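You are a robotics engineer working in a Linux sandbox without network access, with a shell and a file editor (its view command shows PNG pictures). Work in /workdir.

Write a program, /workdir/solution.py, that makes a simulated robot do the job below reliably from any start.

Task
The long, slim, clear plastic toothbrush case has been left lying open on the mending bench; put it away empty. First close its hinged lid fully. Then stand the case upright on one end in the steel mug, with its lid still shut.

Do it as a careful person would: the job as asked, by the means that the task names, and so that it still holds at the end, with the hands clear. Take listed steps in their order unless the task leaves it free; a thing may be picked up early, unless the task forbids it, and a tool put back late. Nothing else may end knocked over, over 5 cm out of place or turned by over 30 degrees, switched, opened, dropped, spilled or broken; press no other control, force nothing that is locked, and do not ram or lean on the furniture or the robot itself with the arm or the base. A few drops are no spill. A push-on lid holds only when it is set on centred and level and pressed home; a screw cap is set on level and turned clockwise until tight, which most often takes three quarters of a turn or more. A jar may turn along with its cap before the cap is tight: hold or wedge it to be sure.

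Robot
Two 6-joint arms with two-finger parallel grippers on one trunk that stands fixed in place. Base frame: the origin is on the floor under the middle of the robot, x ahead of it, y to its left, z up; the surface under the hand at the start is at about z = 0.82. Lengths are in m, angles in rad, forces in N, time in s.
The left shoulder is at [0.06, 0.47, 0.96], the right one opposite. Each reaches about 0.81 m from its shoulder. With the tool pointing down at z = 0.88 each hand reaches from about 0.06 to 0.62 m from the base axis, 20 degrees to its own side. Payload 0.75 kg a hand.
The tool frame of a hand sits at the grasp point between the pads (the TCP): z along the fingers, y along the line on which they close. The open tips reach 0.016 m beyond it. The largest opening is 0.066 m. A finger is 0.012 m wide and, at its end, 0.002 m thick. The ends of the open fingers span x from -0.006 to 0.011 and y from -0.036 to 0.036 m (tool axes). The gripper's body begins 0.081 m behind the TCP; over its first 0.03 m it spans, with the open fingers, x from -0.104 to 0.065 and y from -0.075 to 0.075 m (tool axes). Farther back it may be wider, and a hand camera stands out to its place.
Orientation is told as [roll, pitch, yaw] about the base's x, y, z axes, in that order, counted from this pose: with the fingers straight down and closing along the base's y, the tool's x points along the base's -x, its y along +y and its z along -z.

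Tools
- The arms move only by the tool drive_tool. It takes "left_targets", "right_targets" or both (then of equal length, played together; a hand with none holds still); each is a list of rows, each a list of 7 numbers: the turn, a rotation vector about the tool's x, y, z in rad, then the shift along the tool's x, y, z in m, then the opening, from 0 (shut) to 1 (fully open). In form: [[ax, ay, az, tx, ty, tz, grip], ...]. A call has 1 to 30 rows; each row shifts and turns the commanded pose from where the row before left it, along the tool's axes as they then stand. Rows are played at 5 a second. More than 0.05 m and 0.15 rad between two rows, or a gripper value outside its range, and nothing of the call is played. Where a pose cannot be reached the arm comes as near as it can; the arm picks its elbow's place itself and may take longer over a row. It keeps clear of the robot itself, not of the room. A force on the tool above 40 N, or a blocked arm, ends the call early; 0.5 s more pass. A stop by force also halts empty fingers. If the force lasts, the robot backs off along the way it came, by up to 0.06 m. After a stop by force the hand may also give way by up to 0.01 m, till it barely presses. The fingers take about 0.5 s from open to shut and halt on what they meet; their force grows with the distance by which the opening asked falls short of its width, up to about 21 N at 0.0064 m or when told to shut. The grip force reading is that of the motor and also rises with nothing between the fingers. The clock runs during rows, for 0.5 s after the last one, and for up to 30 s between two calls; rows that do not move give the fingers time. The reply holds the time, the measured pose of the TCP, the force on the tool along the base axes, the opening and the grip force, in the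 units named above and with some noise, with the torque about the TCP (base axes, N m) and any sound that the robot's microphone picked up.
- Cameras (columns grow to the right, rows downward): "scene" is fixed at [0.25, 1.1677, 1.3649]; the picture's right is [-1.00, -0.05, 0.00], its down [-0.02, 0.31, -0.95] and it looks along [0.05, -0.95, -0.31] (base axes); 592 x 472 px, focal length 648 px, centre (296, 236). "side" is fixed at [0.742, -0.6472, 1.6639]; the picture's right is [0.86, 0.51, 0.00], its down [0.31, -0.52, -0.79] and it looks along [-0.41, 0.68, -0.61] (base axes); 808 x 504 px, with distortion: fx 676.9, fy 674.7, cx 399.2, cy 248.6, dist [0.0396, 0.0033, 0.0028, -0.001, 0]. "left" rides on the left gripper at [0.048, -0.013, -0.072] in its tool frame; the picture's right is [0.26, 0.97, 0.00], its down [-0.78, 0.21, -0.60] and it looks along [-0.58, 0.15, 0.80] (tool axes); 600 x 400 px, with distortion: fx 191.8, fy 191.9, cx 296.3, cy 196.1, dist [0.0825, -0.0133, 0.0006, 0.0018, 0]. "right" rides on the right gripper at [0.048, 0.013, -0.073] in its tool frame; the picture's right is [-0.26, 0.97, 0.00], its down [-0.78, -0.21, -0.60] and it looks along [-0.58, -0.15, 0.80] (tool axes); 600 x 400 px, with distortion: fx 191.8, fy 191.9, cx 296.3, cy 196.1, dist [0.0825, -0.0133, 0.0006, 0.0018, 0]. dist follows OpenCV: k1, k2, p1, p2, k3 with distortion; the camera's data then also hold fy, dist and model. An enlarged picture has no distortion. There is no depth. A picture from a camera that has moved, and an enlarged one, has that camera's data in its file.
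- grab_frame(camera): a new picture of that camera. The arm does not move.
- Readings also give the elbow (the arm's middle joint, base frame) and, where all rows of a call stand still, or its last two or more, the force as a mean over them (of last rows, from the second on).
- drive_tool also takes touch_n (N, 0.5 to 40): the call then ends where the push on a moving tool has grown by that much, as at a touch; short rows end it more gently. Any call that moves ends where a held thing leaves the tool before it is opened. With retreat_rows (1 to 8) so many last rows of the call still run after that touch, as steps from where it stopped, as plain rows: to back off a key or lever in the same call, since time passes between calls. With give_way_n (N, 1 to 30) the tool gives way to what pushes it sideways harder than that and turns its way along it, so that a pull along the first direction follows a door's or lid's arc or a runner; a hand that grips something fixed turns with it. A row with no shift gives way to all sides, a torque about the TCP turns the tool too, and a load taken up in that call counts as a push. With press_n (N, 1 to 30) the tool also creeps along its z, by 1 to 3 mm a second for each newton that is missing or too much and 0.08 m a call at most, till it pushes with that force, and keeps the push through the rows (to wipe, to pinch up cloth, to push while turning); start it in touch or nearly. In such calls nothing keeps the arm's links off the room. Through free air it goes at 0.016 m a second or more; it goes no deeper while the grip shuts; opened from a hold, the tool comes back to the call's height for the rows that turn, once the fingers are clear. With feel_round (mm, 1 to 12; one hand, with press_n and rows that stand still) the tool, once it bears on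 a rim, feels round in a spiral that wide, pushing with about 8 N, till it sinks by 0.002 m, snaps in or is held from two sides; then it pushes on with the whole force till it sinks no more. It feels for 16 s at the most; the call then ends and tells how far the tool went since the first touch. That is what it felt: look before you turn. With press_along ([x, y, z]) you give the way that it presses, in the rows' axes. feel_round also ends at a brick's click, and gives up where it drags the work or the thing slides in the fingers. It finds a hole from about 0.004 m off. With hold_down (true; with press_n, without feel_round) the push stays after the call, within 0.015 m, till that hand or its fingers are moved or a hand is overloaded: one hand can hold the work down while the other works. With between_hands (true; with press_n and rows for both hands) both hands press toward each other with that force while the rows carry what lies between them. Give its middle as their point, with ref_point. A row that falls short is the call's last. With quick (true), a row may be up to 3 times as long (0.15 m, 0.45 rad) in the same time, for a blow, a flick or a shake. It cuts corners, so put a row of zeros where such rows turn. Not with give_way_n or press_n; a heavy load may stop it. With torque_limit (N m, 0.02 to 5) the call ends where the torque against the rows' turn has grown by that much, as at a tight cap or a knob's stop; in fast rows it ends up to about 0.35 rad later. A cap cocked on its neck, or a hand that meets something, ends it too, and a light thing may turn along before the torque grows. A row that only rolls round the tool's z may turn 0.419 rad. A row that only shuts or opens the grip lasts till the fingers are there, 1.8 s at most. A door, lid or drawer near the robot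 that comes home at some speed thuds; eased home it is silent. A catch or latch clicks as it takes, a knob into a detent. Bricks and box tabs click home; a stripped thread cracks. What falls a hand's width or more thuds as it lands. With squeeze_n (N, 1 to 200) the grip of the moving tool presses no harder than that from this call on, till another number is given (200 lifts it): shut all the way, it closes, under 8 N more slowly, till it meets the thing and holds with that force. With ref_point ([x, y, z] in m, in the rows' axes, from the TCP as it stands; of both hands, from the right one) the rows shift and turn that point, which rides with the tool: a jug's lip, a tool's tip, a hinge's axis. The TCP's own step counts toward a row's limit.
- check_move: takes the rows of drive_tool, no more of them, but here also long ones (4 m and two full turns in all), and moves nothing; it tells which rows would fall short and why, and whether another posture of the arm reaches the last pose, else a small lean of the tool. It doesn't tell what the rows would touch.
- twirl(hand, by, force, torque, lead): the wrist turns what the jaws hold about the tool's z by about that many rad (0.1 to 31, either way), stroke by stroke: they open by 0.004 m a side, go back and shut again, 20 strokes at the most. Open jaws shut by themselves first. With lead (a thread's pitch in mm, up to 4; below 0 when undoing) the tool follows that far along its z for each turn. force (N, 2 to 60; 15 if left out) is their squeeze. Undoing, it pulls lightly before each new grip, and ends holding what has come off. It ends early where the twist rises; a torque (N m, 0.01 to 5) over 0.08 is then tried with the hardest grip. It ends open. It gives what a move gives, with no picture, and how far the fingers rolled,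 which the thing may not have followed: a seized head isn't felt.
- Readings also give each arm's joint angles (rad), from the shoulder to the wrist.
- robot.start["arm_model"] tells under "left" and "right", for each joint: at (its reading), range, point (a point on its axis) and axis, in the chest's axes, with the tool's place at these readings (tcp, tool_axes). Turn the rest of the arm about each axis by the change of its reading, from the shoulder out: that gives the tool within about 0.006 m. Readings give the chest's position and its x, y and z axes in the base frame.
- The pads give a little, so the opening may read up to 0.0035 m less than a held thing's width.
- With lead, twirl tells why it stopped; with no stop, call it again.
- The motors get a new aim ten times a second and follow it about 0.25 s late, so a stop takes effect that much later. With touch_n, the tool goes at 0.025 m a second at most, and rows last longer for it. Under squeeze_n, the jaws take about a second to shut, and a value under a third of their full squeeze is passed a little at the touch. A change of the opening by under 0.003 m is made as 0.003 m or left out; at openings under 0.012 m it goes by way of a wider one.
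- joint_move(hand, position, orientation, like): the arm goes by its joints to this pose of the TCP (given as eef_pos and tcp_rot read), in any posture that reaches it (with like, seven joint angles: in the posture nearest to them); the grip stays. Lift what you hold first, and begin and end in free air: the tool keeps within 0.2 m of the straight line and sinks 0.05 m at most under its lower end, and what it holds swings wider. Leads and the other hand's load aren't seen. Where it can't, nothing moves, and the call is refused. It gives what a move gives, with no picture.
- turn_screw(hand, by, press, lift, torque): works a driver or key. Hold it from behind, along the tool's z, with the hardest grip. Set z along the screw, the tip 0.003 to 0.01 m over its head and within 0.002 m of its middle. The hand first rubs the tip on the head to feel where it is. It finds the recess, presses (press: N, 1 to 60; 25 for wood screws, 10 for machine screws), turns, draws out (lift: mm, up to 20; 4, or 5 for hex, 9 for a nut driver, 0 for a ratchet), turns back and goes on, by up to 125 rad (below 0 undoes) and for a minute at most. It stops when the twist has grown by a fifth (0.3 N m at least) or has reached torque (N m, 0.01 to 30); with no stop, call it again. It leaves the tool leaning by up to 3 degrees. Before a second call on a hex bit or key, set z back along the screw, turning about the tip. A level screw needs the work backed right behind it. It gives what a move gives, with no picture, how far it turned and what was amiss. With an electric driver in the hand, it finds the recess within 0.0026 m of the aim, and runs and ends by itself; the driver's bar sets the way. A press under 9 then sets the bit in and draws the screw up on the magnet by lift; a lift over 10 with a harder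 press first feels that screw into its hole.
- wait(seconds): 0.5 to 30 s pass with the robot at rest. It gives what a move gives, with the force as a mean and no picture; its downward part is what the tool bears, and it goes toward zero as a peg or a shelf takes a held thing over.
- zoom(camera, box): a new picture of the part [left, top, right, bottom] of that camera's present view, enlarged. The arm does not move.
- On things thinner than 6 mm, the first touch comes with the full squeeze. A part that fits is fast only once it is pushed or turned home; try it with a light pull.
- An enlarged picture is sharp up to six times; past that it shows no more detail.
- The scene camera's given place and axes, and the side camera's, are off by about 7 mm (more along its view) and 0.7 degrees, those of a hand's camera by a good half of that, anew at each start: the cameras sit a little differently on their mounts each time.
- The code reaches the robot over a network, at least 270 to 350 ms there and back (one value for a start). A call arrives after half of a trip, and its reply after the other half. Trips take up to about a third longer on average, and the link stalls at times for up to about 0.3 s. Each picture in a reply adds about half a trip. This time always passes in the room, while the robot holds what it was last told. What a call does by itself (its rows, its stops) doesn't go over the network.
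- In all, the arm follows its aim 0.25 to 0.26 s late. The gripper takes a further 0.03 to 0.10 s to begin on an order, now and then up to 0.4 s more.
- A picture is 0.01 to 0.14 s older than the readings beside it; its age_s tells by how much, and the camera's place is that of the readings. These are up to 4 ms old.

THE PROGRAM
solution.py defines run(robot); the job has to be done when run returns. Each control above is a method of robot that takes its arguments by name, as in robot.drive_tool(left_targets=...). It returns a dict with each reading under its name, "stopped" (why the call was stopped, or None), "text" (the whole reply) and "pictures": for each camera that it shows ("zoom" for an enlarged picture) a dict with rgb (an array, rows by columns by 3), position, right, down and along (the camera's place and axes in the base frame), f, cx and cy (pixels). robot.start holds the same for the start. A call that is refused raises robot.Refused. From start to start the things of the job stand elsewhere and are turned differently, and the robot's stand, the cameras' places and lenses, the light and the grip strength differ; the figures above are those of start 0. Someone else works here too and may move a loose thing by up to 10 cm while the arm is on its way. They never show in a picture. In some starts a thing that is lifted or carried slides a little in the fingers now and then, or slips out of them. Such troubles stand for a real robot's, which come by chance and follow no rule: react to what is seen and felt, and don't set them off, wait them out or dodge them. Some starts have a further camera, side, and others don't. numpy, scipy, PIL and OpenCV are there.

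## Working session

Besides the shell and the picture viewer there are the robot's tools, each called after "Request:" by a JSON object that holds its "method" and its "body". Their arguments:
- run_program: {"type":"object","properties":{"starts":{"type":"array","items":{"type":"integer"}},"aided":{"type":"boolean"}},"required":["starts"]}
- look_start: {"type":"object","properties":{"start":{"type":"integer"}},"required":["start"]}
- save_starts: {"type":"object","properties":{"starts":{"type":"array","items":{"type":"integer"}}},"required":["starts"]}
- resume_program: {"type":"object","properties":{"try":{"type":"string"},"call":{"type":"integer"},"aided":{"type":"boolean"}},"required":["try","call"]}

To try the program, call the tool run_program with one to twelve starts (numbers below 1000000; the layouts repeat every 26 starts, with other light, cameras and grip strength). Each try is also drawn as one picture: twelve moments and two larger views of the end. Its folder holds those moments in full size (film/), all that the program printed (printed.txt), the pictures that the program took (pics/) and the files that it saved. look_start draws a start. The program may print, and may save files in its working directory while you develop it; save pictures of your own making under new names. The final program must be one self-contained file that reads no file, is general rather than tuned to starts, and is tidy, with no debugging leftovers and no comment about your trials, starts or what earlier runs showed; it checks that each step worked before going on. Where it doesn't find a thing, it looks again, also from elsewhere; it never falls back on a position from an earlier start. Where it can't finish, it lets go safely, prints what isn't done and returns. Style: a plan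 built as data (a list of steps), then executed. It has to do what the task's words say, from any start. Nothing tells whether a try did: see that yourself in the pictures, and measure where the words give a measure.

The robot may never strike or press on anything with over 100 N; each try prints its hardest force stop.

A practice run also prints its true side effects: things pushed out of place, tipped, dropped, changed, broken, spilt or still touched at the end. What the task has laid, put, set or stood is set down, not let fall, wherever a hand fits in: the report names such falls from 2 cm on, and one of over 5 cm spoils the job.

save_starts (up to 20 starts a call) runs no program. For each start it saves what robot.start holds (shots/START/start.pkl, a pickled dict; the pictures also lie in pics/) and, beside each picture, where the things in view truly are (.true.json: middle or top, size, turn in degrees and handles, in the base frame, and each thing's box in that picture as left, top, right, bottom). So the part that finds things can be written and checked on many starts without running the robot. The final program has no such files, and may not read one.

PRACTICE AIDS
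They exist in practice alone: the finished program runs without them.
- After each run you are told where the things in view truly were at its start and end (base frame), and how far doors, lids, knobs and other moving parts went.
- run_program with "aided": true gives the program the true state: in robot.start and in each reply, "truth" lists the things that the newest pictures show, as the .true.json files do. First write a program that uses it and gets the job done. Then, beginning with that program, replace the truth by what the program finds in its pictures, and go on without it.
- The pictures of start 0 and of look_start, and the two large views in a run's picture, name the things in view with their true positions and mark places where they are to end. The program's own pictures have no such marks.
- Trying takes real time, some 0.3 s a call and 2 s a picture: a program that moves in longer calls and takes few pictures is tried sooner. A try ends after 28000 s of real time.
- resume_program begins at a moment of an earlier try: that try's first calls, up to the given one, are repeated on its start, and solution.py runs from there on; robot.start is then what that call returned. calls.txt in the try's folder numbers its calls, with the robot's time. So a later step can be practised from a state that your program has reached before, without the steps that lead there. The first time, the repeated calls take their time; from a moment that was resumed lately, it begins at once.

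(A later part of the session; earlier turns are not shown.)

```bash
cd /workdir; wc src/*; cat src/a_geom.py src/b_arm.py
```

```text
  167   795  6014 src/a_geom.py
   95   368  3981 src/b_arm.py
  426  2798 21853 src/c_see.py
  290  2018 15345 src/d_plan.py
  408  2024 18944 src/e_job.py
   72   487  3773 src/x_dev.py
 1458  8490 69910 total
"""Close the toothbrush case and stand it in the steel mug.

The lid is pinched and folded forward while the tray bears on the bench, then
pressed home with the fingertips. The shut case is gripped across its width,
turned upright and lowered into the mug under the eye of the hand camera.
"""
from collections import namedtuple
from contextlib import suppress
from dataclasses import dataclass, replace
from itertools import chain, product

import cv2
import numpy as np
from scipy import ndimage
from scipy.spatial.transform import Rotation

TABLE = 0.82
LENGTH, WIDTH, TRAY, LID = 0.194, 0.036, 0.022, 0.011
MUG_RADIUS, MUG_HEIGHT, MUG_DEPTH, HANDLE = 0.035, 0.088, 0.081, 0.046
TIP, JAWS = 0.016, 0.066
BACK_LIMIT = 0.61

DEG = np.pi / 180
FOLDED, LAID = 68 * DEG, 22 * DEG
UP = np.array([0.0, 0.0, 1.0])
TOOL_DOWN = np.diag([-1.0, 1.0, -1.0])


class Setback(Exception):
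    """A step did not have the effect that it should have."""


class Impasse(Setback):
    """No plan keeps the margins that are asked for."""


# ---------------------------------------------------------------- geometry

def about(axis, angle):
    """Rotation matrices about coordinate axis 0, 1 or 2."""
    i, j = (axis + 1) % 3, (axis + 2) % 3
    matrix = np.zeros(np.shape(angle) + (3, 3))
    matrix[..., axis, axis] = 1
    matrix[..., i, i] = matrix[..., j, j] = np.cos(angle)
    matrix[..., j, i] = np.sin(angle)
    matrix[..., i, j] = -np.sin(angle)
    return matrix


def rx(angle):
    return about(0, angle)


def ry(angle):
    return about(1, angle)


def rz(angle):
    return about(2, angle)


def turn(vector):
    return Rotation.from_rotvec(vector).as_matrix()


def wrap(angle):
    return (angle + np.pi) % (2 * np.pi) - np.pi


def norm(vectors):
    return np.linalg.norm(vectors, axis=-1)


class Pose:
    """A rigid frame, or an array of them: position p and rotation R."""

    def __init__(self, p=(0, 0, 0), R=np.eye(3)):
        self.p, self.R = np.asarray(p, float), np.asarray(R, float)

    @staticmethod
    def stack(poses):
        return Pose([pose.p for pose in poses], [pose.R for pose in poses])

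    def __getitem__(self, index):
        return Pose(self.p[index], self.R[index])

    def __matmul__(self, other):
        return Pose(self.p + (self.R @ other.p[..., None])[..., 0], self.R @ other.R)

    def __add__(self, shift):
        return Pose(self.p + shift, self.R)

    def inverse(self):
        return Pose(-self.p @ self.R, self.R.T)

    def place(self, points):
        return self.p[..., None, :] + points @ np.swapaxes(self.R, -1, -2)

    def towards(self, other, step, angle=0.09):
        """Evenly spaced frames after this one, up to and with the other."""
        swing = Rotation.from_matrix(other.R @ self.R.T).as_rotvec()
        count = int(np.ceil(max(1, norm(other.p - self.p) / step, norm(swing) / angle)))
        share = np.arange(1, count + 1)[:, None] / count
        return Pose(self.p + share * (other.p - self.p), turn(share * swing) @ self.R)


def camera_of(picture):
    return Pose(picture["position"], np.column_stack([picture[axis] for axis in ("right", "down", "along")]))


class Kinematics:
    """Closed-form kinematics of one arm, with the elbow up and the wrist bent down."""

    JOINTS = [0, 1, 3, 4, 5, 6]
    FLANGE = np.array([[0.0, 0, 1], [0, 1, 0], [-1, 0, 0]])

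    def __init__(self, model, chest):
        points, at = np.array(model["point"]) + chest, model["at"]
        self.side = np.sign(model["axis"][0][2])
        self.shoulder = points[1]
        outward = rz(self.side * at[0])[:, 0]
        upper, fore = points[3] - points[1], points[5] - points[3]
        self.upper, self.fore = norm(upper), norm(fore)
        self.hand = norm(np.array(model["tcp"]) + chest - points[5])
        self.upper_zero = np.arctan2(upper[2], upper @ outward) + at[1]
        self.fore_zero = np.arctan2(fore[2], fore @ outward) + at[1] + at[3]
        self.low, self.high = np.array(model["range"])[self.JOINTS].T + [[0.12], [-0.12]]
        self.low[4] = 0.2

    def forward(self, q):
        q = np.moveaxis(q, -1, 0)
        base = rz(self.side * q[0])
        upper = base @ ry(q[1] - self.upper_zero)
        fore = base @ ry(q[1] + q[2] - self.fore_zero)
        R = fore @ rx(self.side * q[3]) @ ry(q[4]) @ rx(self.side * q[5]) @ self.FLANGE
        wrist = self.shoulder + self.upper * upper[..., 0] + self.fore * fore[..., 0]
        return Pose(wrist + self.hand * R[..., 2], R)

    def wrist(self, pose):
        """The wrist's place as seen from the shoulder."""
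        return pose.p - self.hand * pose.R[..., 2] - self.shoulder

    def inverse(self, pose):
        wrist = self.wrist(pose)
        a, b = self.upper, self.fore
        span = np.clip(norm(wrist), 0.1, a + b - 0.003)
        yaw = np.arctan2(wrist[..., 1], wrist[..., 0])
        rise = np.arctan2(wrist[..., 2], norm(wrist[..., :2]))
        upper = rise + np.arccos((a * a + span * span - b * b) / (2 * a * span))
        fore = rise - np.arccos((b * b + span * span - a * a) / (2 * b * span))
        M = np.swapaxes(rz(yaw) @ ry(-fore), -1, -2) @ pose.R @ self.FLANGE.T
        lift = self.upper_zero - upper
        return np.stack([self.side * yaw, lift, self.fore_zero - lift - fore,
                         self.side * np.arctan2(M[..., 1, 0], -M[..., 2, 0]),
                         np.arccos(np.clip(M[..., 0, 0], -1, 1)),
                         self.side * np.arctan2(M[..., 0, 1], M[..., 0, 2])], -1)

    def strain(self, poses, spare=0.0):
        """How near a run of poses comes to the arm's limits; infinite beyond them."""
        stretch = self.upper + self.fore - 0.008 - norm(self.wrist(poses)).max()
        if stretch < spare:
            return np.inf
        q = self.inverse(poses).reshape(-1, 6)
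        room = min((q - self.low).min(), (self.high - q).min())
        if room < 5 * spare or np.abs(np.diff(q, axis=0)).max(initial=0) > 2:
            return np.inf
        return np.exp(-stretch / 0.025) + np.exp(-room / 0.25)


# ---------------------------------------------------------------- the arms

class Arm:
    """One arm. It aims past each goal by what gravity and joint friction take away."""

    def __init__(self, robot, name):
        self.robot, self.name, self.reading = robot, name, robot.start
        self.kin = Kinematics(robot.start["arm_model"][name], np.array(robot.start["chest position"]))
        self.mount, self.skew = self.pose.inverse() @ camera_of(robot.start["pictures"][name]), np.zeros(3)
        self.grip, self.clicked = 1.0, False
        self.restart(self.joints)

    @property
    def joints(self):
        return np.array(self.reading[self.name + "_joint angles"])[Kinematics.JOINTS]

    @property
    def pose(self):
        angles = self.reading[self.name + "_tcp_rot"]
        return Pose(self.reading[self.name + "_eef_pos"],
                    Rotation.from_euler("xyz", angles).as_matrix() @ TOOL_DOWN)

    @property
    def target(self):
        return self.kin.forward(self.goal)

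    @property
    def lag(self):
        return self.pose.p - self.target.p

    @property
    def opening(self):
        return self.reading[self.name + "_grip_width"]

    @property
    def force(self):
        return self.reading[self.name + "_contact_force"]

    def losses(self, q):
        """The joints' sag and the half width of their friction bands."""
        lever = norm(self.kin.wrist(self.kin.forward(q))[:2])
        return (np.array([0, 0.004 - 0.055 * lever, -0.0065, 0, 0, 0]),
                np.array([0.0035, 0.007 + 0.02 * lever, 0.009, 0.004, 0.005, 0.004]))

    def restart(self, aim):
        self.aim, self.goal = aim, self.joints
        sag, band = self.losses(self.goal)
        self.slack = np.clip((aim - self.goal - sag) / band, -1, 1)

    def jump(self, pose):
        """Go by the joints, which also makes the commanded pose known exactly."""
        q = self.kin.inverse(pose)
        q = q + self.losses(q)[0]
        pose = self.kin.forward(q)
        angles = Rotation.from_matrix(pose.R @ TOOL_DOWN).as_euler("xyz")
        self.reading = self.robot.joint_move(hand=self.name, position=pose.p.tolist(),
                                             orientation=angles.tolist(), like=np.insert(q, 2, 0).tolist())
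        self.restart(q)

    def follow(self, path, **options):
        """Play a path of joint angles, one row for each."""
        rows, last = [], self.kin.forward(self.aim)
        for q in path:
            self.slack = np.clip(self.slack + (q - self.goal) / 0.002, -1, 1)
            sag, band = self.losses(q)
            self.goal, self.aim = q, q + sag + band * self.slack
            for pose in last.towards(self.kin.forward(self.aim), 0.048, 0.145):
                step, last = last.inverse() @ pose, pose
                rows.append([*Rotation.from_matrix(step.R).as_rotvec().tolist(), *step.p.tolist(), self.grip])
        for first in range(0, len(rows), 30):
            self.reading = self.robot.drive_tool(**{self.name + "_targets": rows[first:first + 30]}, **options)
            text = self.reading["text"]
            self.clicked |= any(line.startswith("heard") and "click" in line for line in text.splitlines())
            if self.reading["stopped"] or "out of reach" in text:
                reason = self.reading["stopped"] or "a pose was out of reach"
                self.restart(self.joints)
                self.jump(self.pose)
                raise Setback(reason)

    def line(self, *poses, step=0.02):
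        """Go through these poses in straight lines."""
        legs, last = [], self.target
        for pose in poses:
            legs += list(last.towards(pose, step))
            last = pose
        legs = Pose.stack(legs)
        if not np.isfinite(self.kin.strain(legs, -0.02)):
            raise Setback("a pose is out of reach")
        self.follow(self.kin.inverse(legs))

        self.grip = opening / JAWS
        self.follow([self.goal])
```

```bash
cd /workdir; cat src/e_job.py
```

```text
# ---------------------------------------------------------------- the job

def outlook(arm, aside=0.3, yaw=30, tilt=33):
    """A pose high over the bench's front edge. The first of them is also where the arm waits."""
    side = np.sign(arm.kin.shoulder[1])
    return Pose([0.21, aside * side, 1.14], rz(-yaw * DEG * side) @ ry(-tilt * DEG) @ TOOL_DOWN)


OUTLOOKS = [(0.45, 0, 33), (0.1, 0, 25), (0.55, -20, 20), (0.25, 0, 45)]


class Job:
    """What is known of the case and the mug, and the steps of the work."""

    def __init__(self, robot):
        self.robot = robot
        self.arms = [Arm(robot, name) for name in ("left", "right")]
        self.planner = Planner(self.arms)
        self.arm = self.grip = self.heading = self.empty_mouth = None
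        self.case, self.dead_ends, self.released = POSTURES[0], [], False
        self.doubts = self.presses = self.regrips = self.misses = 0

    @property
    def latched(self):
        return any(arm.clicked for arm in self.arms)

    @property
    def holding(self):
        return self.grip is not None and self.arm.opening > 0.025

    # moving and looking

    def go(self, arm, pose, load=None):
        if self.arm not in (None, arm):
            self.park()
        self.arm = arm
        arm.follow(self.planner.route(arm, pose, load))
        if norm(arm.lag) > 0.01:
            arm.jump(pose)
            arm.line(pose)

    def park(self):
        if self.arm:
            self.arm.grip = 0.0
            self.go(self.arm, outlook(self.arm))
        self.arm = None

    def look(self, camera):
        arm = next((arm for arm in self.arms if arm.name == camera), None)
        return View(self.robot.grab_frame(camera=camera)["pictures"][camera], arm)

    def look_round(self):
        return [self.look(camera) for camera in self.robot.start["pictures"]]

    def look_closely(self, point):
        """An enlarged view of a point from the working hand."""
        arm = self.arm
        picture = self.robot.start["pictures"][arm.name]
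        local = (point - (arm.pose @ arm.mount).p) @ (arm.pose @ arm.mount).R
        half, size = np.array([120, 80]), np.array(picture["rgb"].shape[1::-1])
        middle = np.clip([picture["cx"], picture["cy"]] + picture["f"] * local[:2] / local[2], half, size - half)
        box = np.r_[middle - half, middle + half].astype(int).tolist()
        return View(self.robot.zoom(camera=arm.name, box=box)["pictures"]["zoom"], arm)

    def track(self, hinge):
        """Bring the place of the case up to date from the working hand's view."""
        agreement, case = refit_case(self.look(self.arm.name), self.case, 0.014, hinge * DEG)
        if agreement < max(0.5 - 0.08 * self.doubts, 0.2):
            self.doubts += 1
            raise Setback("the case is not where it was")
        self.case = case

    def approach(self, arm, motion, hinge=0):
        """Make a motion with open fingers, looking at each of its poses and making up for what is seen."""
        arm.grip = 1.0
        self.go(arm, self.case.frame @ motion()[0])
        for stage in range(len(motion())):
            for again in range(3):
                if stage or again:
                    arm.line(self.case.frame @ motion()[stage], step=0.012)
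                self.track(hinge)
                miss = (self.case.frame @ motion()[stage]).inverse() @ arm.pose
                if abs(miss.p[1]) < 0.007 and norm(miss.p) < 0.014:
                    break
        arm.line(self.case.frame @ motion()[-1], step=0.006)

    def sink(self, depths):
        """Lower the hand by these depths in turn. Tells whether it touched, and stops there."""
        arm, top, free = self.arm, self.arm.target, self.arm.lag[2]
        for depth in depths:
            arm.line(top + -depth * UP, step=0.006)
            free = min(free, arm.lag[2])
            if arm.lag[2] > 0.005 + np.clip(free, 0, 0.003):
                return True
        return False

    def squeeze(self, *widths):
        self.arm.set_grip(0)
        if min(abs(self.arm.opening + 0.0015 - width) for width in widths) > 0.004:
            raise Setback("the fingers did not close on the case")

    def ferry(self, spot, grip):
        arm, lift = self.arm, LIFT * UP
        arm.line(arm.target + lift, spot @ grip + lift)
        self.case = self.case.at(spot)
        self.sink(LIFT + np.array([-0.018, -0.006, 0.001]))

    def let_go(self):
        """Set down what is held, open the fingers a little and draw them back."""
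        arm = self.arm
        if self.holding:
            spot = self.planner.shelf(arm, self.case, self.grip)
            self.go(arm, spot @ self.grip + LIFT * UP, self.grip.inverse())
            self.case = self.case.at(spot)
            self.sink(np.arange(0.01, LIFT + 0.012, 0.005))
        self.grip = None
        if arm and arm.pose.p[2] < RIM + 0.1:
            arm.set_grip(min(arm.opening + 0.016, JAWS))
            arm.line(backed(arm.target, 0.03), backed(arm.target, 0.05) + 0.02 * UP)

    # the steps

    def calibrate(self):
        reading = self.robot.wait(seconds=0.5)
        for arm in self.arms:
            arm.reading = reading
            arm.skew += mounting_error(self.look(arm.name))

    def unfold_arms(self):
        for arm in sorted(self.arms, key=lambda arm: norm(arm.pose.p - outlook(arm).p)):
            arm.jump(outlook(arm))
            arm.set_grip(0)

    def survey(self):
        """Find the case and the mug with all cameras, and from further places if need be."""
        self.park()
        views, fits = self.look_round(), []
        for place, arm in [*product(OUTLOOKS, self.arms), (None, None)]:
            fits += [find_case(view, self.case) for view in views[len(fits):]]
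            support, case = consensus(fits, self.dead_ends)
            lead, rim = find_mug(views)
            if arm is None or support > 0.6 and lead > 0.6:
                break
            arm.line(outlook(arm, *place), step=0.04)
            views.append(self.look(arm.name))
            arm.line(outlook(arm), step=0.04)
        if lead < 0.2:
            raise Setback("the mug is nowhere to be seen")
        self.planner.rim = rim
        if support < 0.15:
            self.dead_ends = []
            raise Setback("the case is nowhere to be seen")
        self.case = replace(self.case, z=TABLE).centred(*case.middle, case.yaw)
        self.planner.bare = bare_bench([view for view in views if view.arm], case)
        self.planner.edge = front_edge([view for view in views if view.arm][:2])

    def locate(self):
        """Look the case over from near by, and from other sides if it does not show clearly."""
        expected, fits = self.case, []
        for slant in (0, 0, 50, -50):
            arm, pose = self.planner.view(expected.frame.p + 0.02 * UP, expected.yaw + slant * DEG)
            arm.grip = 1.0
            self.go(arm, pose)
            agreement, case = find_case(self.look(arm.name), expected)
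            fits.append((agreement, case))
            if agreement < 0.4 or agreement > 0.7 and norm(case.middle - expected.middle) < 0.04:
                break
            expected = expected.centred(*case.middle, case.yaw)
        agreement, case = max(reversed(fits), key=lambda fit: min(fit[0], 0.8))
        if agreement < 0.45:
            self.dead_ends.append(self.case.middle)
            raise Setback("the case is not where it was")
        if norm(case.middle - self.case.middle) > 0.03:
            self.doubts = 0
        if self.latched and (case.opening < 40 * DEG or agreement < 0.65):
            case = replace(POSTURES[2], x=case.x, y=case.y, yaw=case.yaw)
        else:
            for arm in self.arms:
                arm.clicked = False
        self.case, self.planner.crest = case, RIM

    def fold(self):
        """Pinch the standing flap and fold it well past the upright."""
        arm, hold, spot = self.planner.closing(self.case)
        self.approach(arm, lambda: pinching(self.case, hold), hinge=4)
        self.squeeze(self.case.flap)
        astride = pinching(self.case, hold)[-1]
        self.case = self.case.at(Pose((arm.pose @ astride.inverse()).p, self.case.frame.R))
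        if spot:
            self.ferry(spot, astride)
        arm.line(*(self.case.frame @ pose for pose in folding(self.case, hold)), step=0.006)
        self.case = replace(self.case.at(self.case.frame @ Pose([0, -LEAD, 0])), opening=55 * DEG, roll=0.0)
        arm.set_grip(self.case.flap + 0.015)
        out, above = (self.case.frame @ pose for pose in leaving(self.case, hold))
        arm.line(out, step=0.01)
        arm.grip = 1.0
        arm.line(above, step=0.01)
        self.track(15)
        if self.case.opening > FOLDED:
            raise Setback("the lid did not stay folded")

    def sweep(self):
        """Stroke the flap down on to its catch."""
        arm, hold = cheapest(self.planner.holds(self.case, sweeping, 0.004), "no arm can reach the lid")
        self.approach(arm, lambda: sweeping(self.case, hold)[:1], hinge=8)
        arm.set_grip(0)
        poses = [self.case.frame @ pose for pose in sweeping(self.case, hold)]
        arm.line(*poses[1:3], step=0.012)
        arm.line(*poses[3:], step=0.004)
        self.case = replace(self.case.at(self.case.frame @ Pose([0, -0.006, 0])), opening=8 * DEG)
        arm.line(arm.target + 0.02 * UP, self.case.frame @ pressing(self.case, hold, 0)[0])
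        arm.set_grip(JAWS)
        self.track(8)
        if self.case.opening > LAID:
            raise Setback("the lid did not stay down")

    def press(self):
        """Press the flap's free edge, ever harder, until the catch clicks."""
        along = (0.026, 0.029, 0.023)[self.presses % 3]

        def motion(case, hold):
            return pressing(case, hold, along)

        arm, hold = cheapest(self.planner.holds(self.case, motion, 0.004), "no arm can reach the lid")
        self.approach(arm, lambda: motion(self.case, hold)[:2], hinge=2)
        arm.set_grip(PRONGS)
        self.presses += 1
        arm.line(*(self.case.frame @ pose for pose in motion(self.case, hold)[2:]), step=0.004)
        flat, depth = arm.target, 0.0
        while not self.latched and arm.force[2] < 37 and depth < min(0.05, arm.lag[2] + 0.012):
            depth += np.clip((38 - arm.force[2]) / 2500, 0.0015, 0.006)
            arm.line(flat + -depth * UP, step=0.003)
        arm.line(flat + 0.002 * UP, backed(flat, 0.03), step=0.012)
        if not self.latched:
            raise Setback("the catch did not click")

    def clasp(self, arm, hold):
        self.case = replace(self.case, opening=0.0, bottom=TRAY, roll=0.0)
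        self.approach(arm, lambda: gripping(self.case, hold))
        self.squeeze(WIDTH, TRAY + LID)
        seen = self.case.parts()[0].inverse() @ arm.pose
        self.grip = Pose(seen.p * [1, 0, 1], ry(np.arctan2(-seen.R[0, 2], -seen.R[2, 2])) @ rz(hold.flip) @ TOOL_DOWN)

    def relay(self):
        """Move the shut case to where a hand can take it to the mug, unless it lies so already."""
        takers = self.planner.takers()
        if any(np.isfinite(option[0]) for option in self.planner.taking(self.case.frame, takers)):
            return
        arm, hold, spot = self.planner.relaying(self.case, takers)
        self.clasp(arm, hold)
        self.ferry(spot, gripping(self.case, hold)[-1])
        self.grip = None
        self.let_go()
        self.locate()

    def take(self):
        options = self.planner.taking(self.case.frame, self.planner.takers())
        arm, hold, end = cheapest(options, "no arm can take the case to the mug")
        self.case = replace(self.case, yaw=self.case.yaw + end)
        self.clasp(arm, hold)
        self.misses = 0
        arm.line(arm.target + 0.04 * UP, step=0.012)
        agreement, grip = fit_held(self.look(arm.name), arm.pose, self.grip)
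        if agreement > 0.4:
            self.grip = grip
        slide = gripping(self.case, hold)[-1].inverse() @ self.grip
        slid = self.grip.p - gripping(self.case, hold)[-1].p
        if self.regrips < 2 and (abs(slid[0]) > 0.025 or slid[2] > 0.013 or slide.R[2, 2] < np.cos(10 * DEG)):
            self.regrips += 1
            raise Setback("the case has slid in the fingers")

    def recheck_mug(self):
        """See whether the mug has been moved meanwhile."""
        self.misses += 1
        if self.misses > 2 + self.regrips // 2:
            raise Setback("the case will not go in, held as it is")
        views = self.look_round()
        lead, rim = find_mug(views)
        if lead > 0.4:
            self.planner.rim = rim
        self.empty_mouth = np.nan_to_num([mouth_tint(view, self.planner.rim) for view in views])

    def face_mug(self):
        options = [(cost + 0.2 * self.planner.travel(self.arm, upright(self.planner.rim, heading, HOVER) @ self.grip), heading)
                   for cost, heading in self.planner.headings(self.arm, self.grip, 0.004)]
        self.heading, = cheapest(options, "the hand cannot stand the case in the mug in this grip")

    def erect(self):
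        """Turn the case upright beside the mug and see how it sits in the fingers."""
        arm = self.arm
        self.face_mug()
        for pose in self.planner.backdrops(arm, self.heading, self.grip)[:6:2]:
            self.go(arm, pose, self.grip.inverse())
            end = (arm.pose @ self.grip.inverse() @ Pose([LENGTH / 2 - 0.01, 0, TRAY])).p
            agreement, grip = fit_held(self.look_closely(end), arm.pose, self.grip)
            if agreement > 0.5:
                self.grip = grip
                break
        self.face_mug()

    def spot_rim(self, slack):
        clarity, rim = fit_rim(self.look_closely(self.planner.rim), self.planner.rim, slack)
        if clarity < max(0.36 - 0.03 * self.doubts, 0.27):
            self.doubts += 1
            self.draw_out()
            raise Setback("the mug is not where it was")
        self.planner.rim = rim

    def draw_out(self):
        """Raise the case straight up, until its lower end is well over the rim."""
        end = (self.arm.target @ self.grip.inverse() @ Pose([LENGTH / 2, 0, 0])).p
        self.arm.line(self.arm.target + max(0.0, RIM + HOVER - end[2]) * UP, step=0.012)

    def aim(self):
        """Bring the case's lower end over the middle of the mug."""
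        arm, planner = self.arm, self.planner
        self.go(arm, sighting(arm, planner.rim, self.heading) @ self.grip, self.grip.inverse())
        self.spot_rim(0.04)
        for height in (0.025, 0.012, 0.012, 0.012):
            arm.line(upright(planner.rim, self.heading, height) @ self.grip, step=0.012)
            self.spot_rim(0.015)
            miss = (upright(planner.rim, self.heading, height) @ self.grip).p - arm.pose.p
            if height < 0.02 and norm(miss[:2]) < 0.003:
                break

    def lower(self):
        """Lower the case to the mug's floor. How the rim seems to drift on the way tells the true vertical."""
        arm, planner = self.arm, self.planner
        high, first = arm.pose.p[2], planner.rim
        arm.line(upright(first, self.heading, 0.008) @ self.grip, step=0.006)
        if self.sink([0.012, 0.018, 0.024, 0.03, 0.038]):
            self.draw_out()
            raise Setback("the case met the mug's rim")
        if self.sink([0.01, 0.02, 0.028]):
            return
        self.spot_rim(0.03)
        if norm(planner.rim[:2] - first[:2]) < 0.011:
            askew = np.clip(np.cross(UP, planner.rim - first) / (high - arm.pose.p[2]), -0.09, 0.09)
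            arm.line(Pose(planner.rim, turn(askew)) @ upright(np.zeros(3), self.heading, -0.064) @ self.grip, step=0.006)
        if not self.sink(np.arange(0.008, 0.055, 0.005)):
            self.draw_out()
            raise Setback("the case did not reach the mug's floor")

    def release(self):
        arm, self.grip, self.released = self.arm, None, True
        self.planner.crest = STANDING
        arm.set_grip(0.042)
        arm.set_grip(JAWS)
        arm.line(backed(arm.target, 0.03), backed(arm.target, 0.08), step=0.012)

    def check(self):
        """With the hands clear, see that the case shows in the mug's mouth and that it lies nowhere else."""
        near = [self.look(self.arm.name)] if self.arm else []
        self.planner.crest = STANDING
        self.park()
        views = self.look_round() + near
        change = np.array([mouth_tint(view, self.planner.rim) for view in views]) - np.pad(self.empty_mouth, (0, len(near)))
        needed, self.released = 1 if self.released else 5, False
        if not (change > needed).any() or lies_apart(views, self.planner.rim):
            raise Setback("the case is not in the mug")


Step = namedtuple("Step", "name action purpose resume resume_holding due", defaults=[None, lambda job: True])
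PLAN = [
    Step("calibrate", Job.calibrate, "see how the hand cameras sit", "calibrate"),
    Step("unfold", Job.unfold_arms, "clear the cameras' view", "unfold"),
    Step("survey", Job.survey, "find the case and the mug", "survey"),
    Step("locate", Job.locate, "look the case over", "survey"),
    Step("fold", Job.fold, "fold the lid forward", "locate", due=lambda job: job.case.opening > FOLDED),
    Step("sweep", Job.sweep, "lay the lid down", "locate", due=lambda job: job.case.opening > LAID),
    Step("press", Job.press, "press the lid home", "locate", due=lambda job: not job.latched),
    Step("relay", Job.relay, "bring the case within reach of the mug", "locate"),
    Step("take", Job.take, "take the case", "locate"),
    Step("recheck", Job.recheck_mug, "see where the mug is now", "survey"),
    Step("erect", Job.erect, "turn the case upright", "check"),
    Step("aim", Job.aim, "bring the case over the mug", "check", "recheck"),
    Step("lower", Job.lower, "lower the case into the mug", "check", "recheck"),
    Step("release", Job.release, "let go of the case", "check"),
    Step("check", Job.check, "see that the case stands in the mug", "survey"),
]
MAX_SETBACKS = 14


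def run(robot):
    job, names = Job(robot), [step.name for step in PLAN]
    index, setbacks, troubles = 0, 0, (Setback, robot.Refused, ValueError, cv2.error)
    while index < len(PLAN):
        step = PLAN[index]
        try:
            if step.due(job):
                step.action(job)
            index += 1
        except troubles as setback:
            print(f"{step.name}: {setback}")
            setbacks += 1
            job.planner.caution *= 0.6 if isinstance(setback, Impasse) else 1
            if job.holding and step.resume_holding and setbacks < MAX_SETBACKS:
                index = names.index(step.resume_holding)
                continue
            with suppress(*troubles):
                job.let_go()
            if setbacks == MAX_SETBACKS:
                print("Not done: " + "; ".join(step.purpose for step in PLAN[index:]) + ".")
                return
            index = names.index(step.resume)
    print("Done: the case is shut and stands in the mug.")
```

```bash
cd /workdir; cat src/d_plan.py; cat src/x_dev.py
```

```text
# ---------------------------------------------------------------- motions, told in the frame of the case

Hold = namedtuple("Hold", "pitch flip shift")
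HOLDS = [Hold(pitch * DEG, flip, shift) for pitch, flip, shift in product(range(-40, 41, 10), (0, np.pi), (0, -0.04, 0.04))]
LEAD, LIFT, HOVER, PRONGS = 0.015, 0.03, 0.035, 0.010


def reach_for(point, hold, roll=0.0):
    """The pose that brings the fingertips to a point."""
    R = rx(roll * DEG) @ ry(hold.pitch) @ rz(hold.flip) @ TOOL_DOWN
    return Pose(np.add(point, [hold.shift, 0, 0]) - TIP * R[:, 2], R)


def backed(pose, distance):
    return pose + -distance * pose.R[:, 2]


def on_flap(case, hold, lean, along, off, lead=0.0, roll=None):
    """Fingertips `along` the flap and `off` its inner side, while it leans forward by `lean` degrees."""
    point = [0, WIDTH / 2 - lead, case.bottom] + rx(lean * DEG) @ [0, off, along]
    return reach_for(point, hold, lean if roll is None else roll)


def lean_of(case):
    return 90 - (case.opening - case.roll * (case.roll < -8 * DEG)) / DEG


def in_pinch(case, hold, lean, lead=0.0, roll=None):
    """Fingertips on both sides of the flap, with their lower corners well short of the hinge."""
    return on_flap(case, hold, lean, 0.015 + 0.007 * abs(np.sin(hold.pitch)), case.flap / 2, lead, roll)


def pinching(case, hold):
    """Down from above the standing flap until the fingers are astride it."""
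    roll = np.clip(lean_of(case) + 10, -10, 30)
    astride = in_pinch(case, hold, (lean_of(case) + roll) / 2, roll=roll)
    return [backed(astride, distance) for distance in (0.055, 0.027, 0.013, 0)]


def folding(case, hold):
    """Roll about the hinge. Drawing the case forward meanwhile keeps its lower part flat."""
    first = np.clip(lean_of(case) + 10, -10, 30)
    return [in_pinch(case, hold, first + share * (50 - first), LEAD * share) + (0.007 * share - 0.004) * UP
            for share in np.linspace(0.15, 1, 6)]


def leaving(case, hold):
    """Out from the half-shut flap, and above the case."""
    return [on_flap(case, hold, 48, 0.05, case.flap / 2 + 0.0035, roll=50), reach_for([0, -0.005, 0.09], hold, 30)]


def sweeping(case, hold):
    """With the back of the shut fingers, from behind the flap and along its arc until it is nearly down."""
    first = lean_of(case)
    return [leaving(case, hold)[1], on_flap(case, hold, first - 10, 0.04, case.flap + 0.022, roll=50),
            on_flap(case, hold, first, 0.024, case.flap + 0.018, roll=50)] + [
        on_flap(case, hold, first + share * (86 - first), 0.024, case.flap + 0.003, 0.006 * share, 50 - 20 * share)
        for share in np.linspace(0, 1, 6)]


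def pressing(case, hold, along):
    """Down to the flap's free edge with both fingertips, and along its arc until it lies flat."""
    first = min(lean_of(case), 85)
    return [reach_for([0, -0.005, 0.075], hold, 8), on_flap(case, hold, first, along, case.flap + 0.01, roll=8)] + [
        on_flap(case, hold, lean, along, case.flap, roll=8) for lean in (first, 90)]


def gripping(case, hold):
    """Down from above the shut case until the fingers are astride it."""
    return [backed(reach_for([0, 0, 0.009], hold), distance) for distance in (0.07, 0.04, 0.02, 0)]


def viewing(R, point):
    """With the tool turned like this, the pose from which the camera sees all of a case at this point."""
    return Pose(point - R @ [-0.04, 0, 0.11], R)


def upright(rim, heading, height, aside=0.0, short=0.0):
    """The case's frame with its +x end down, this high over the rim; it may stand aside or short of the mug."""
    R = rz(heading) @ ry(np.pi / 2)
    return Pose(rim + height * UP - R @ [LENGTH / 2, -aside, (TRAY + LID) / 2 - short], R)


def sighting(arm, rim, heading):
    """The upright frame from which the mug shows in the gap between the fingers."""
    return upright(rim, heading, HOVER, -0.03 * np.sign(arm.kin.shoulder[1]), -0.015)


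# ---------------------------------------------------------------- planning

FINGERS = np.array([[x, side * y, z] for side in (-1, 1) for x in (-0.01, 0.01)
                    for y, z in ((0.036, TIP), (0.05, -0.015), (0.065, -0.045))])
BODY = np.vstack([grid((-0.03, 0, 0.03), np.linspace(-0.075, 0.075, 5), (-0.081, -0.12)),
                  grid((-0.104, -0.07, 0.065), (-0.03, 0, 0.03), (-0.081, -0.12)),
                  grid((-0.04, 0.04), (-0.04, 0.04), (-0.16, -0.22))])
OUTLINE = grid(np.linspace(-LENGTH / 2, LENGTH / 2, 9), (-WIDTH / 2, WIDTH / 2), (0, TRAY + LID))
FOOTPRINT = grid(np.linspace(-0.105, 0.105, 22), np.linspace(-0.036, 0.036, 8), [0])


def cheapest(options, complaint):
    options = [option for option in options if np.isfinite(option[0])]
    if not options:
        raise Impasse(complaint)
    return min(options, key=lambda option: option[0])[1:]


class Planner:
    """Chooses arms, grips and paths that are in reach and keep clear of the bench and the mug."""

    def __init__(self, arms):
        self.arms, self.caution = arms, 1.0
        self.rim, self.crest = None, RIM
        self.bare, self.edge = None, None

    def from_mug(self, points):
        """How far points keep from the mug and what stands in it, wherever its handle may be."""
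        return np.maximum(points[..., 2] - self.crest,
                          norm(points[..., :2] - self.rim[:2]) - MUG_RADIUS - self.caution * HANDLE)

    def near_mug(self, points, margin):
        return self.from_mug(points).min() < margin

    def well_on_bench(self, frame):
        return frame.p[0] > self.edge + 0.04 * self.caution

    def clear(self, poses, margin=0.01):
        body = poses.place(BODY)
        return (body[..., 2].min() > TABLE + 0.015 and body[..., 0].max() < BACK_LIMIT
                and not self.near_mug(body, margin) and not self.near_mug(poses.place(FINGERS), margin / 2))

    def effort(self, arm, poses, spare=0.008):
        strain = arm.kin.strain(poses, spare - 0.012 * (1 - self.caution))
        return strain if np.isfinite(strain) and self.clear(poses) else np.inf

    @staticmethod
    def travel(arm, pose):
        return np.abs(arm.kin.inverse(pose) - arm.goal).max()

    def route(self, arm, pose, load=None):
        """A joint path to this pose, arched as much as it takes to pass over things."""
        start, end = arm.goal, arm.kin.inverse(pose)
        share = np.linspace(0, 1, 61)[:, None]
        arch = np.sin(np.pi * share)
        blend = np.clip(1.3 * share - 0.15, 0, 1)
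        best = None
        for rise, fold in sorted(product((0, 0.12, 0.25, 0.4, 0.6), (0, 0.3, 0.6)), key=sum):
            path = start + (blend if rise else share) * (end - start) + arch * [0, -rise - fold / 2, fold, 0, 0, 0]
            path = np.clip(path, arm.kin.low - 0.05, arm.kin.high + 0.05)
            poses = arm.kin.forward(path)
            points = poses.place(np.vstack([FINGERS, BODY] + ([] if load is None else [load.place(OUTLINE)])))
            gap = np.minimum(points[..., 2] - TABLE - 0.065, BACK_LIMIT - points[..., 0])
            gap = np.minimum(gap, self.from_mug(points) - 0.02).min(1)
            allowed = np.minimum(0, np.minimum(gap[0] + 0.3 * share[:, 0], gap[-1] + 0.3 * (1 - share[:, 0])))
            breach = (allowed - gap).max()
            if best is None or breach < best[0]:
                best = breach, path
            if breach < 0.003:
                break
        breach, path = best
        if breach > 0.03:
            raise Impasse("there is no clear path")
        poses = arm.kin.forward(path)
        swing = Rotation.from_matrix(poses.R[1:] @ np.swapaxes(poses.R[:-1], 1, 2)).magnitude()
        rows = np.r_[0, np.cumsum(np.maximum(norm(np.diff(poses.p, axis=0)) / 0.03, swing / 0.11) + 1e-6)]
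        marks = np.linspace(0, rows[-1], int(rows[-1]) + 2)[1:]
        return np.column_stack([np.interp(marks, rows, joint) for joint in path.T])

    def view(self, point, yaw):
        """An arm and a pose to look at what lies at this point, along this direction if it can."""
        options = []
        for arm, twist, pitch, roll in product(self.arms, range(0, 360, 30), (-40, -25, -10, 5), (-30, -15, 0, 15, 30)):
            pose = viewing(rz(yaw + twist * DEG) @ rx(roll * DEG) @ ry(pitch * DEG) @ TOOL_DOWN, point)
            cost = self.effort(arm, pose) + 3 * abs(np.sin(twist * DEG)) + abs(roll) / 30 + abs(pitch + 10) / 60
            if np.isfinite(cost):
                options.append((cost + 0.15 * self.travel(arm, pose), arm, pose))
        return cheapest(options, "no arm can look there")

    def holds(self, case, motion, spare=0.008):
        """The costs of making a motion with each arm in each hold, the cheapest first."""
        options = []
        for arm, hold in product(self.arms, HOLDS):
            poses = case.frame @ Pose.stack(motion(case, hold))
            overhang = max(0.0, self.edge + 0.045 - case.shifted(hold.shift, 0).x)
            cost = self.effort(arm, poses, spare) + (hold.pitch / DEG / 25) ** 2 + 10 * abs(hold.shift) + 80 * overhang
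            if np.isfinite(cost):
                options.append((cost + 0.15 * self.travel(arm, poses[0]), arm, hold))
        return sorted(options, key=lambda option: option[0])

    def headings(self, arm, grip, spare):
        """The costs of the ways to face the mug with the case held in this grip."""
        outward = self.rim - arm.kin.shoulder
        options = []
        for heading in np.arctan2(outward[1], outward[0]) + np.pi + np.arange(-70, 71, 10) * DEG:
            over, down = (upright(self.rim, heading, height) @ grip for height in (HOVER, -MUG_DEPTH - 0.01))
            poses = Pose.stack([sighting(arm, self.rim, heading) @ grip, over, down, backed(down, 0.08)])
            options.append((self.effort(arm, poses, spare), heading))
        return options

    def backdrops(self, arm, heading, grip):
        """Poses near the mug in which the camera sees the held case's end against bare wood, the best first."""
        options, patch = [], grid([LENGTH / 2], np.linspace(-0.03, 0.03, 5), np.linspace(-0.015, 0.035, 5))
        for aside, short in grid(np.arange(-0.2, 0.21, 0.04), np.arange(-0.08, 0.17, 0.04)):
            frame = upright(self.rim, heading, HOVER, aside, short)
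            camera, around = (frame @ grip @ arm.mount).p, frame.place(patch)
            behind = camera + (around - camera) * (TABLE - camera[2]) / (around[:, 2:] - camera[2])
            hidden = (behind[:, 0] < self.edge + 0.02) | (norm(behind[:, :2] - self.rim[:2]) < 0.07)
            cost = 10 * (1 - self.bare(behind) + hidden.mean()) + 4 * np.hypot(aside, short)
            if not self.near_mug(frame.place(OUTLINE), 0.02):
                options.append((cost + 0.5 * self.effort(arm, frame @ grip, 0.004), frame @ grip))
        return [pose for cost, pose in sorted(options, key=lambda option: option[0]) if np.isfinite(cost)]

    def takers(self):
        """The grips in which some arm can stand the shut case in the mug."""
        options = []
        for arm, pitch, shift in product(self.arms, (10, 20, 30, 40), (-0.022, -0.03)):
            hold = Hold(-pitch * DEG, 0.0, shift)
            poses = gripping(None, hold)
            cost = min(self.headings(arm, poses[-1], 0.012))[0] + abs(pitch - 30) / 25 + (shift > -0.025) * 0.3
            if np.isfinite(cost):
                options.append((cost, arm, hold, Pose.stack([*poses, poses[-1] + 0.04 * UP])))
        return options

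    def taking(self, frame, takers):
        return [(cost + self.effort(arm, frame @ Pose(R=rz(end)) @ poses), arm, hold, end)
                for (cost, arm, hold, poses), end in product(takers, (0, np.pi))]

    def spots(self, case):
        """Frames on bare bench to which the case could be moved, the nearest first."""
        spots = []
        for x, y in grid(np.arange(0.33, 0.56, 0.03), case.y + np.arange(-0.36, 0.37, 0.04)):
            for swing in np.arange(-165, 166, 15) * DEG:
                spots.append((4 * np.hypot(x - case.x, y - case.y) + 0.5 * abs(swing), x, y, swing))
        for cost, x, y, swing in sorted(spots):
            frame = Pose([x, y, case.z], rz(case.yaw + swing))
            room = frame.place(FOOTPRINT)
            if self.well_on_bench(frame) and not self.near_mug(room, 0.02) and self.bare(room) > 0.885 + 0.1 * self.caution:
                yield 1.5 + cost, frame

    def shelf(self, arm, case, grip):
        """The nearest spot on which the arm can lay the case that it holds."""
        for _, spot in chain([(0, case.frame)], self.spots(case)):
            poses = Pose.stack([spot @ grip, spot @ grip + LIFT * UP])
            if np.isfinite(self.effort(arm, poses, 0.0)) and not self.near_mug(spot.place(OUTLINE), 0.0):
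                return spot
        raise Impasse("there is nowhere to lay the case")

    def ferry(self, arm, case, spot, grip):
        """The cost of carrying the case low over the bench to a spot."""
        frames = (case.frame + LIFT * UP).towards(spot + LIFT * UP, 0.03, 0.2)
        if self.near_mug(frames.place(OUTLINE * [1, 2, 1]), -0.01):
            return np.inf
        return self.effort(arm, frames @ grip, 0.004)

    def closing(self, case):
        """The arm and hold for closing the lid, and the spot to which the case must go first, if any."""
        takers, holds, half = self.takers(), [], replace(case, opening=55 * DEG, roll=0.0)
        for cost, arm, hold in self.holds(case, pinching):
            later = [pose + [0, -LEAD, 0] for pose in leaving(half, hold) + sweeping(half, hold)]
            holds.append((cost, arm, hold, pinching(case, hold)[-1], Pose.stack(folding(case, hold) + later)))
        best = (np.inf,)
        for detour, spot in chain([(0, None)], self.spots(case)):
            if not holds or detour + holds[0][0] > best[0]:
                break
            frame, relay = spot or case.frame, None
            shut = frame @ Pose([0, -LEAD - 0.006, 0])
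            for cost, arm, hold, grip, poses in holds if self.well_on_bench(shut) else []:
                if cost + detour < best[0]:
                    cost += detour + self.effort(arm, frame @ poses)
                    if cost < best[0] and spot:
                        cost += self.ferry(arm, case, spot, grip)
                    if cost < best[0]:
                        if relay is None:
                            relay = min([3.0] + [option[0] for option in self.taking(shut, takers)])
                        best = min(best, (cost + relay, arm, hold, spot), key=lambda option: option[0])
        return cheapest([best], "no arm can close the lid")

    def relaying(self, case, takers):
        """The arm, hold and spot for moving the shut case to where it can be taken to the mug."""
        holds, best = self.holds(case, gripping), (np.inf,)
        for detour, spot in self.spots(case) if holds and takers else []:
            if detour + holds[0][0] > best[0]:
                break
            detour += min(option[0] for option in self.taking(spot, takers))
            for cost, arm, hold in holds:
                if cost + detour < best[0]:
                    cost += detour + self.ferry(arm, case, spot, gripping(case, hold)[-1])
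                    best = min(best, (cost, arm, hold, spot), key=lambda option: option[0])
        return cheapest([best], "the case cannot be brought within reach of the mug")


import pickle, time, traceback
np.set_printoptions(precision=4, suppress=True, linewidth=200)
class DEV:
    T = {}; log = []; out = open('trace.txt', 'w'); step = ''; job = None
def upd(r):
    for t in r.get('truth') or []: DEV.T[t['name']] = t
def say(*a): DEV.out.write(' '.join(map(str, a)) + '\n'); DEV.out.flush()
I = lambda v: '[' + ' '.join('%.0f' % x for x in v) + ']'
def show(c): return '%.3f %.3f z%+.0f y%.0f op%.0f b%d r%.0f p%.0f'%(c.x,c.y,1000*(c.z-TABLE),wrap(c.yaw)/DEG,c.opening/DEG,c.bottom*1000,c.roll/DEG,c.pitch/DEG)
def state():
    c = DEV.T.get('toothbrush travel case'); l = DEV.T.get('travel case lid'); m = DEV.T.get('steel mug')
    return '| %s y%s t%s lid %s mug %s' % (I(1000 * np.array(c['centre'])), c.get('yaw'), c.get('tilt'), l and l['now'], m and I(1000 * (m['centre'][:2] + 0.023 * rz(m['yaw'] * DEG)[:2, 0]))) if c else ''
_follow = Arm.follow
def follow(s, path, **k):
    try: _follow(s, path, **k)
    finally:
        r = s.reading; upd(r)
        extra = [x for x in r['text'].split('\n') if not x.startswith(('left', 'right', 'time', 'chest')) or 'reach' in x]
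        say('  ', r['time'], s.name[0], len(path), I(1000 * s.pose.p), 'lag', I(1000 * s.lag), 'F', I(s.force), 'w', s.opening, state(), extra or '')
Arm.follow = follow
_jump = Arm.jump
def jump(s, pose):
    _jump(s, pose); say('   JUMP', s.name[0], I(1000 * pose.p), '->', I(1000 * s.pose.p), s.reading['text'].split('\n')[0][:80])
Arm.jump = jump
class Spy:
    def __init__(s, robot): s.r = robot
    def __getattr__(s, k): return getattr(s.r, k)
    def keep(s, q, cam, key):
        upd(q); j = DEV.job; a = [a for a in j.arms if a.name == cam]
        DEV.log.append(dict(tag=DEV.step, cam=cam, zoom=key == 'zoom', pic=q['pictures'][key], T=dict(DEV.T), reading={k: v for k, v in (a[0].reading if a else {}).items() if k not in ('pictures', 'truth')},
                            case=vars(j.case).copy(), skew=a[0].skew.copy() if a else np.zeros(3), rim=j.planner.rim, grip=j.grip and (j.grip.p, j.grip.R)))
        return q
    def grab_frame(s, camera): return s.keep(s.r.grab_frame(camera=camera), camera, camera)
    def zoom(s, camera, box): return s.keep(s.r.zoom(camera=camera, box=box), camera, 'zoom')
def spy(name, text):
    f = globals()[name]
    def g(*a, **k):
        t = time.process_time(); r = f(*a, **k); say(' #%d' % (len(DEV.log) - 1), name, text(r, *a), '%.1fs' % (time.process_time() - t)); return r
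    globals()[name] = g
spy('find_case', lambda r, *a: '%.2f %s' % (r[0], show(r[1])))
spy('mouth_tint', lambda r, *a: '%.0f' % r)
spy('mounting_error', lambda r, *a: 1000 * r)
spy('front_edge', lambda r, *a: r)
spy('consensus', lambda r, *a: '%.2f %s' % (r[0], show(r[1])))
spy('find_mug', lambda r, *a: '%.2f %s' % r)
spy('fit_rim', lambda r, *a: '%.2f %s' % r)
spy('fit_held', lambda r, v, t, g: '%.2f end moved %s' % (r[0], I(1000 * ((g @ r[1].inverse()).place(np.array([[.097, 0, .0165]]))[0] - [.097, 0, .0165]))))
_track = Job.track
def track(s, hinge):
    global refit_case
    f = refit_case
    def g(*a): r = f(*a); say(' #%d' % (len(DEV.log) - 1), 'track %.2f' % r[0], show(r[1])); return r
    refit_case = g
    try: _track(s, hinge)
    finally: refit_case = f
Job.track = track
def wrapped(step):
    def action(job):
        DEV.step, DEV.job = step.name, job; say(step.name.upper())
        try: step.action(job)
        except Setback as e: say('SETBACK', e); raise
        except Exception: say('SETBACK', traceback.format_exc()); raise
    return step._replace(action=action)
PLAN = [wrapped(step) for step in PLAN]
_run = run
def run(robot):
    upd(robot.start)
    try: _run(Spy(robot))
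    except Exception: print(traceback.format_exc()[-1200:])
    finally: pickle.dump(DEV.log, open('log.pkl', 'wb'))
```

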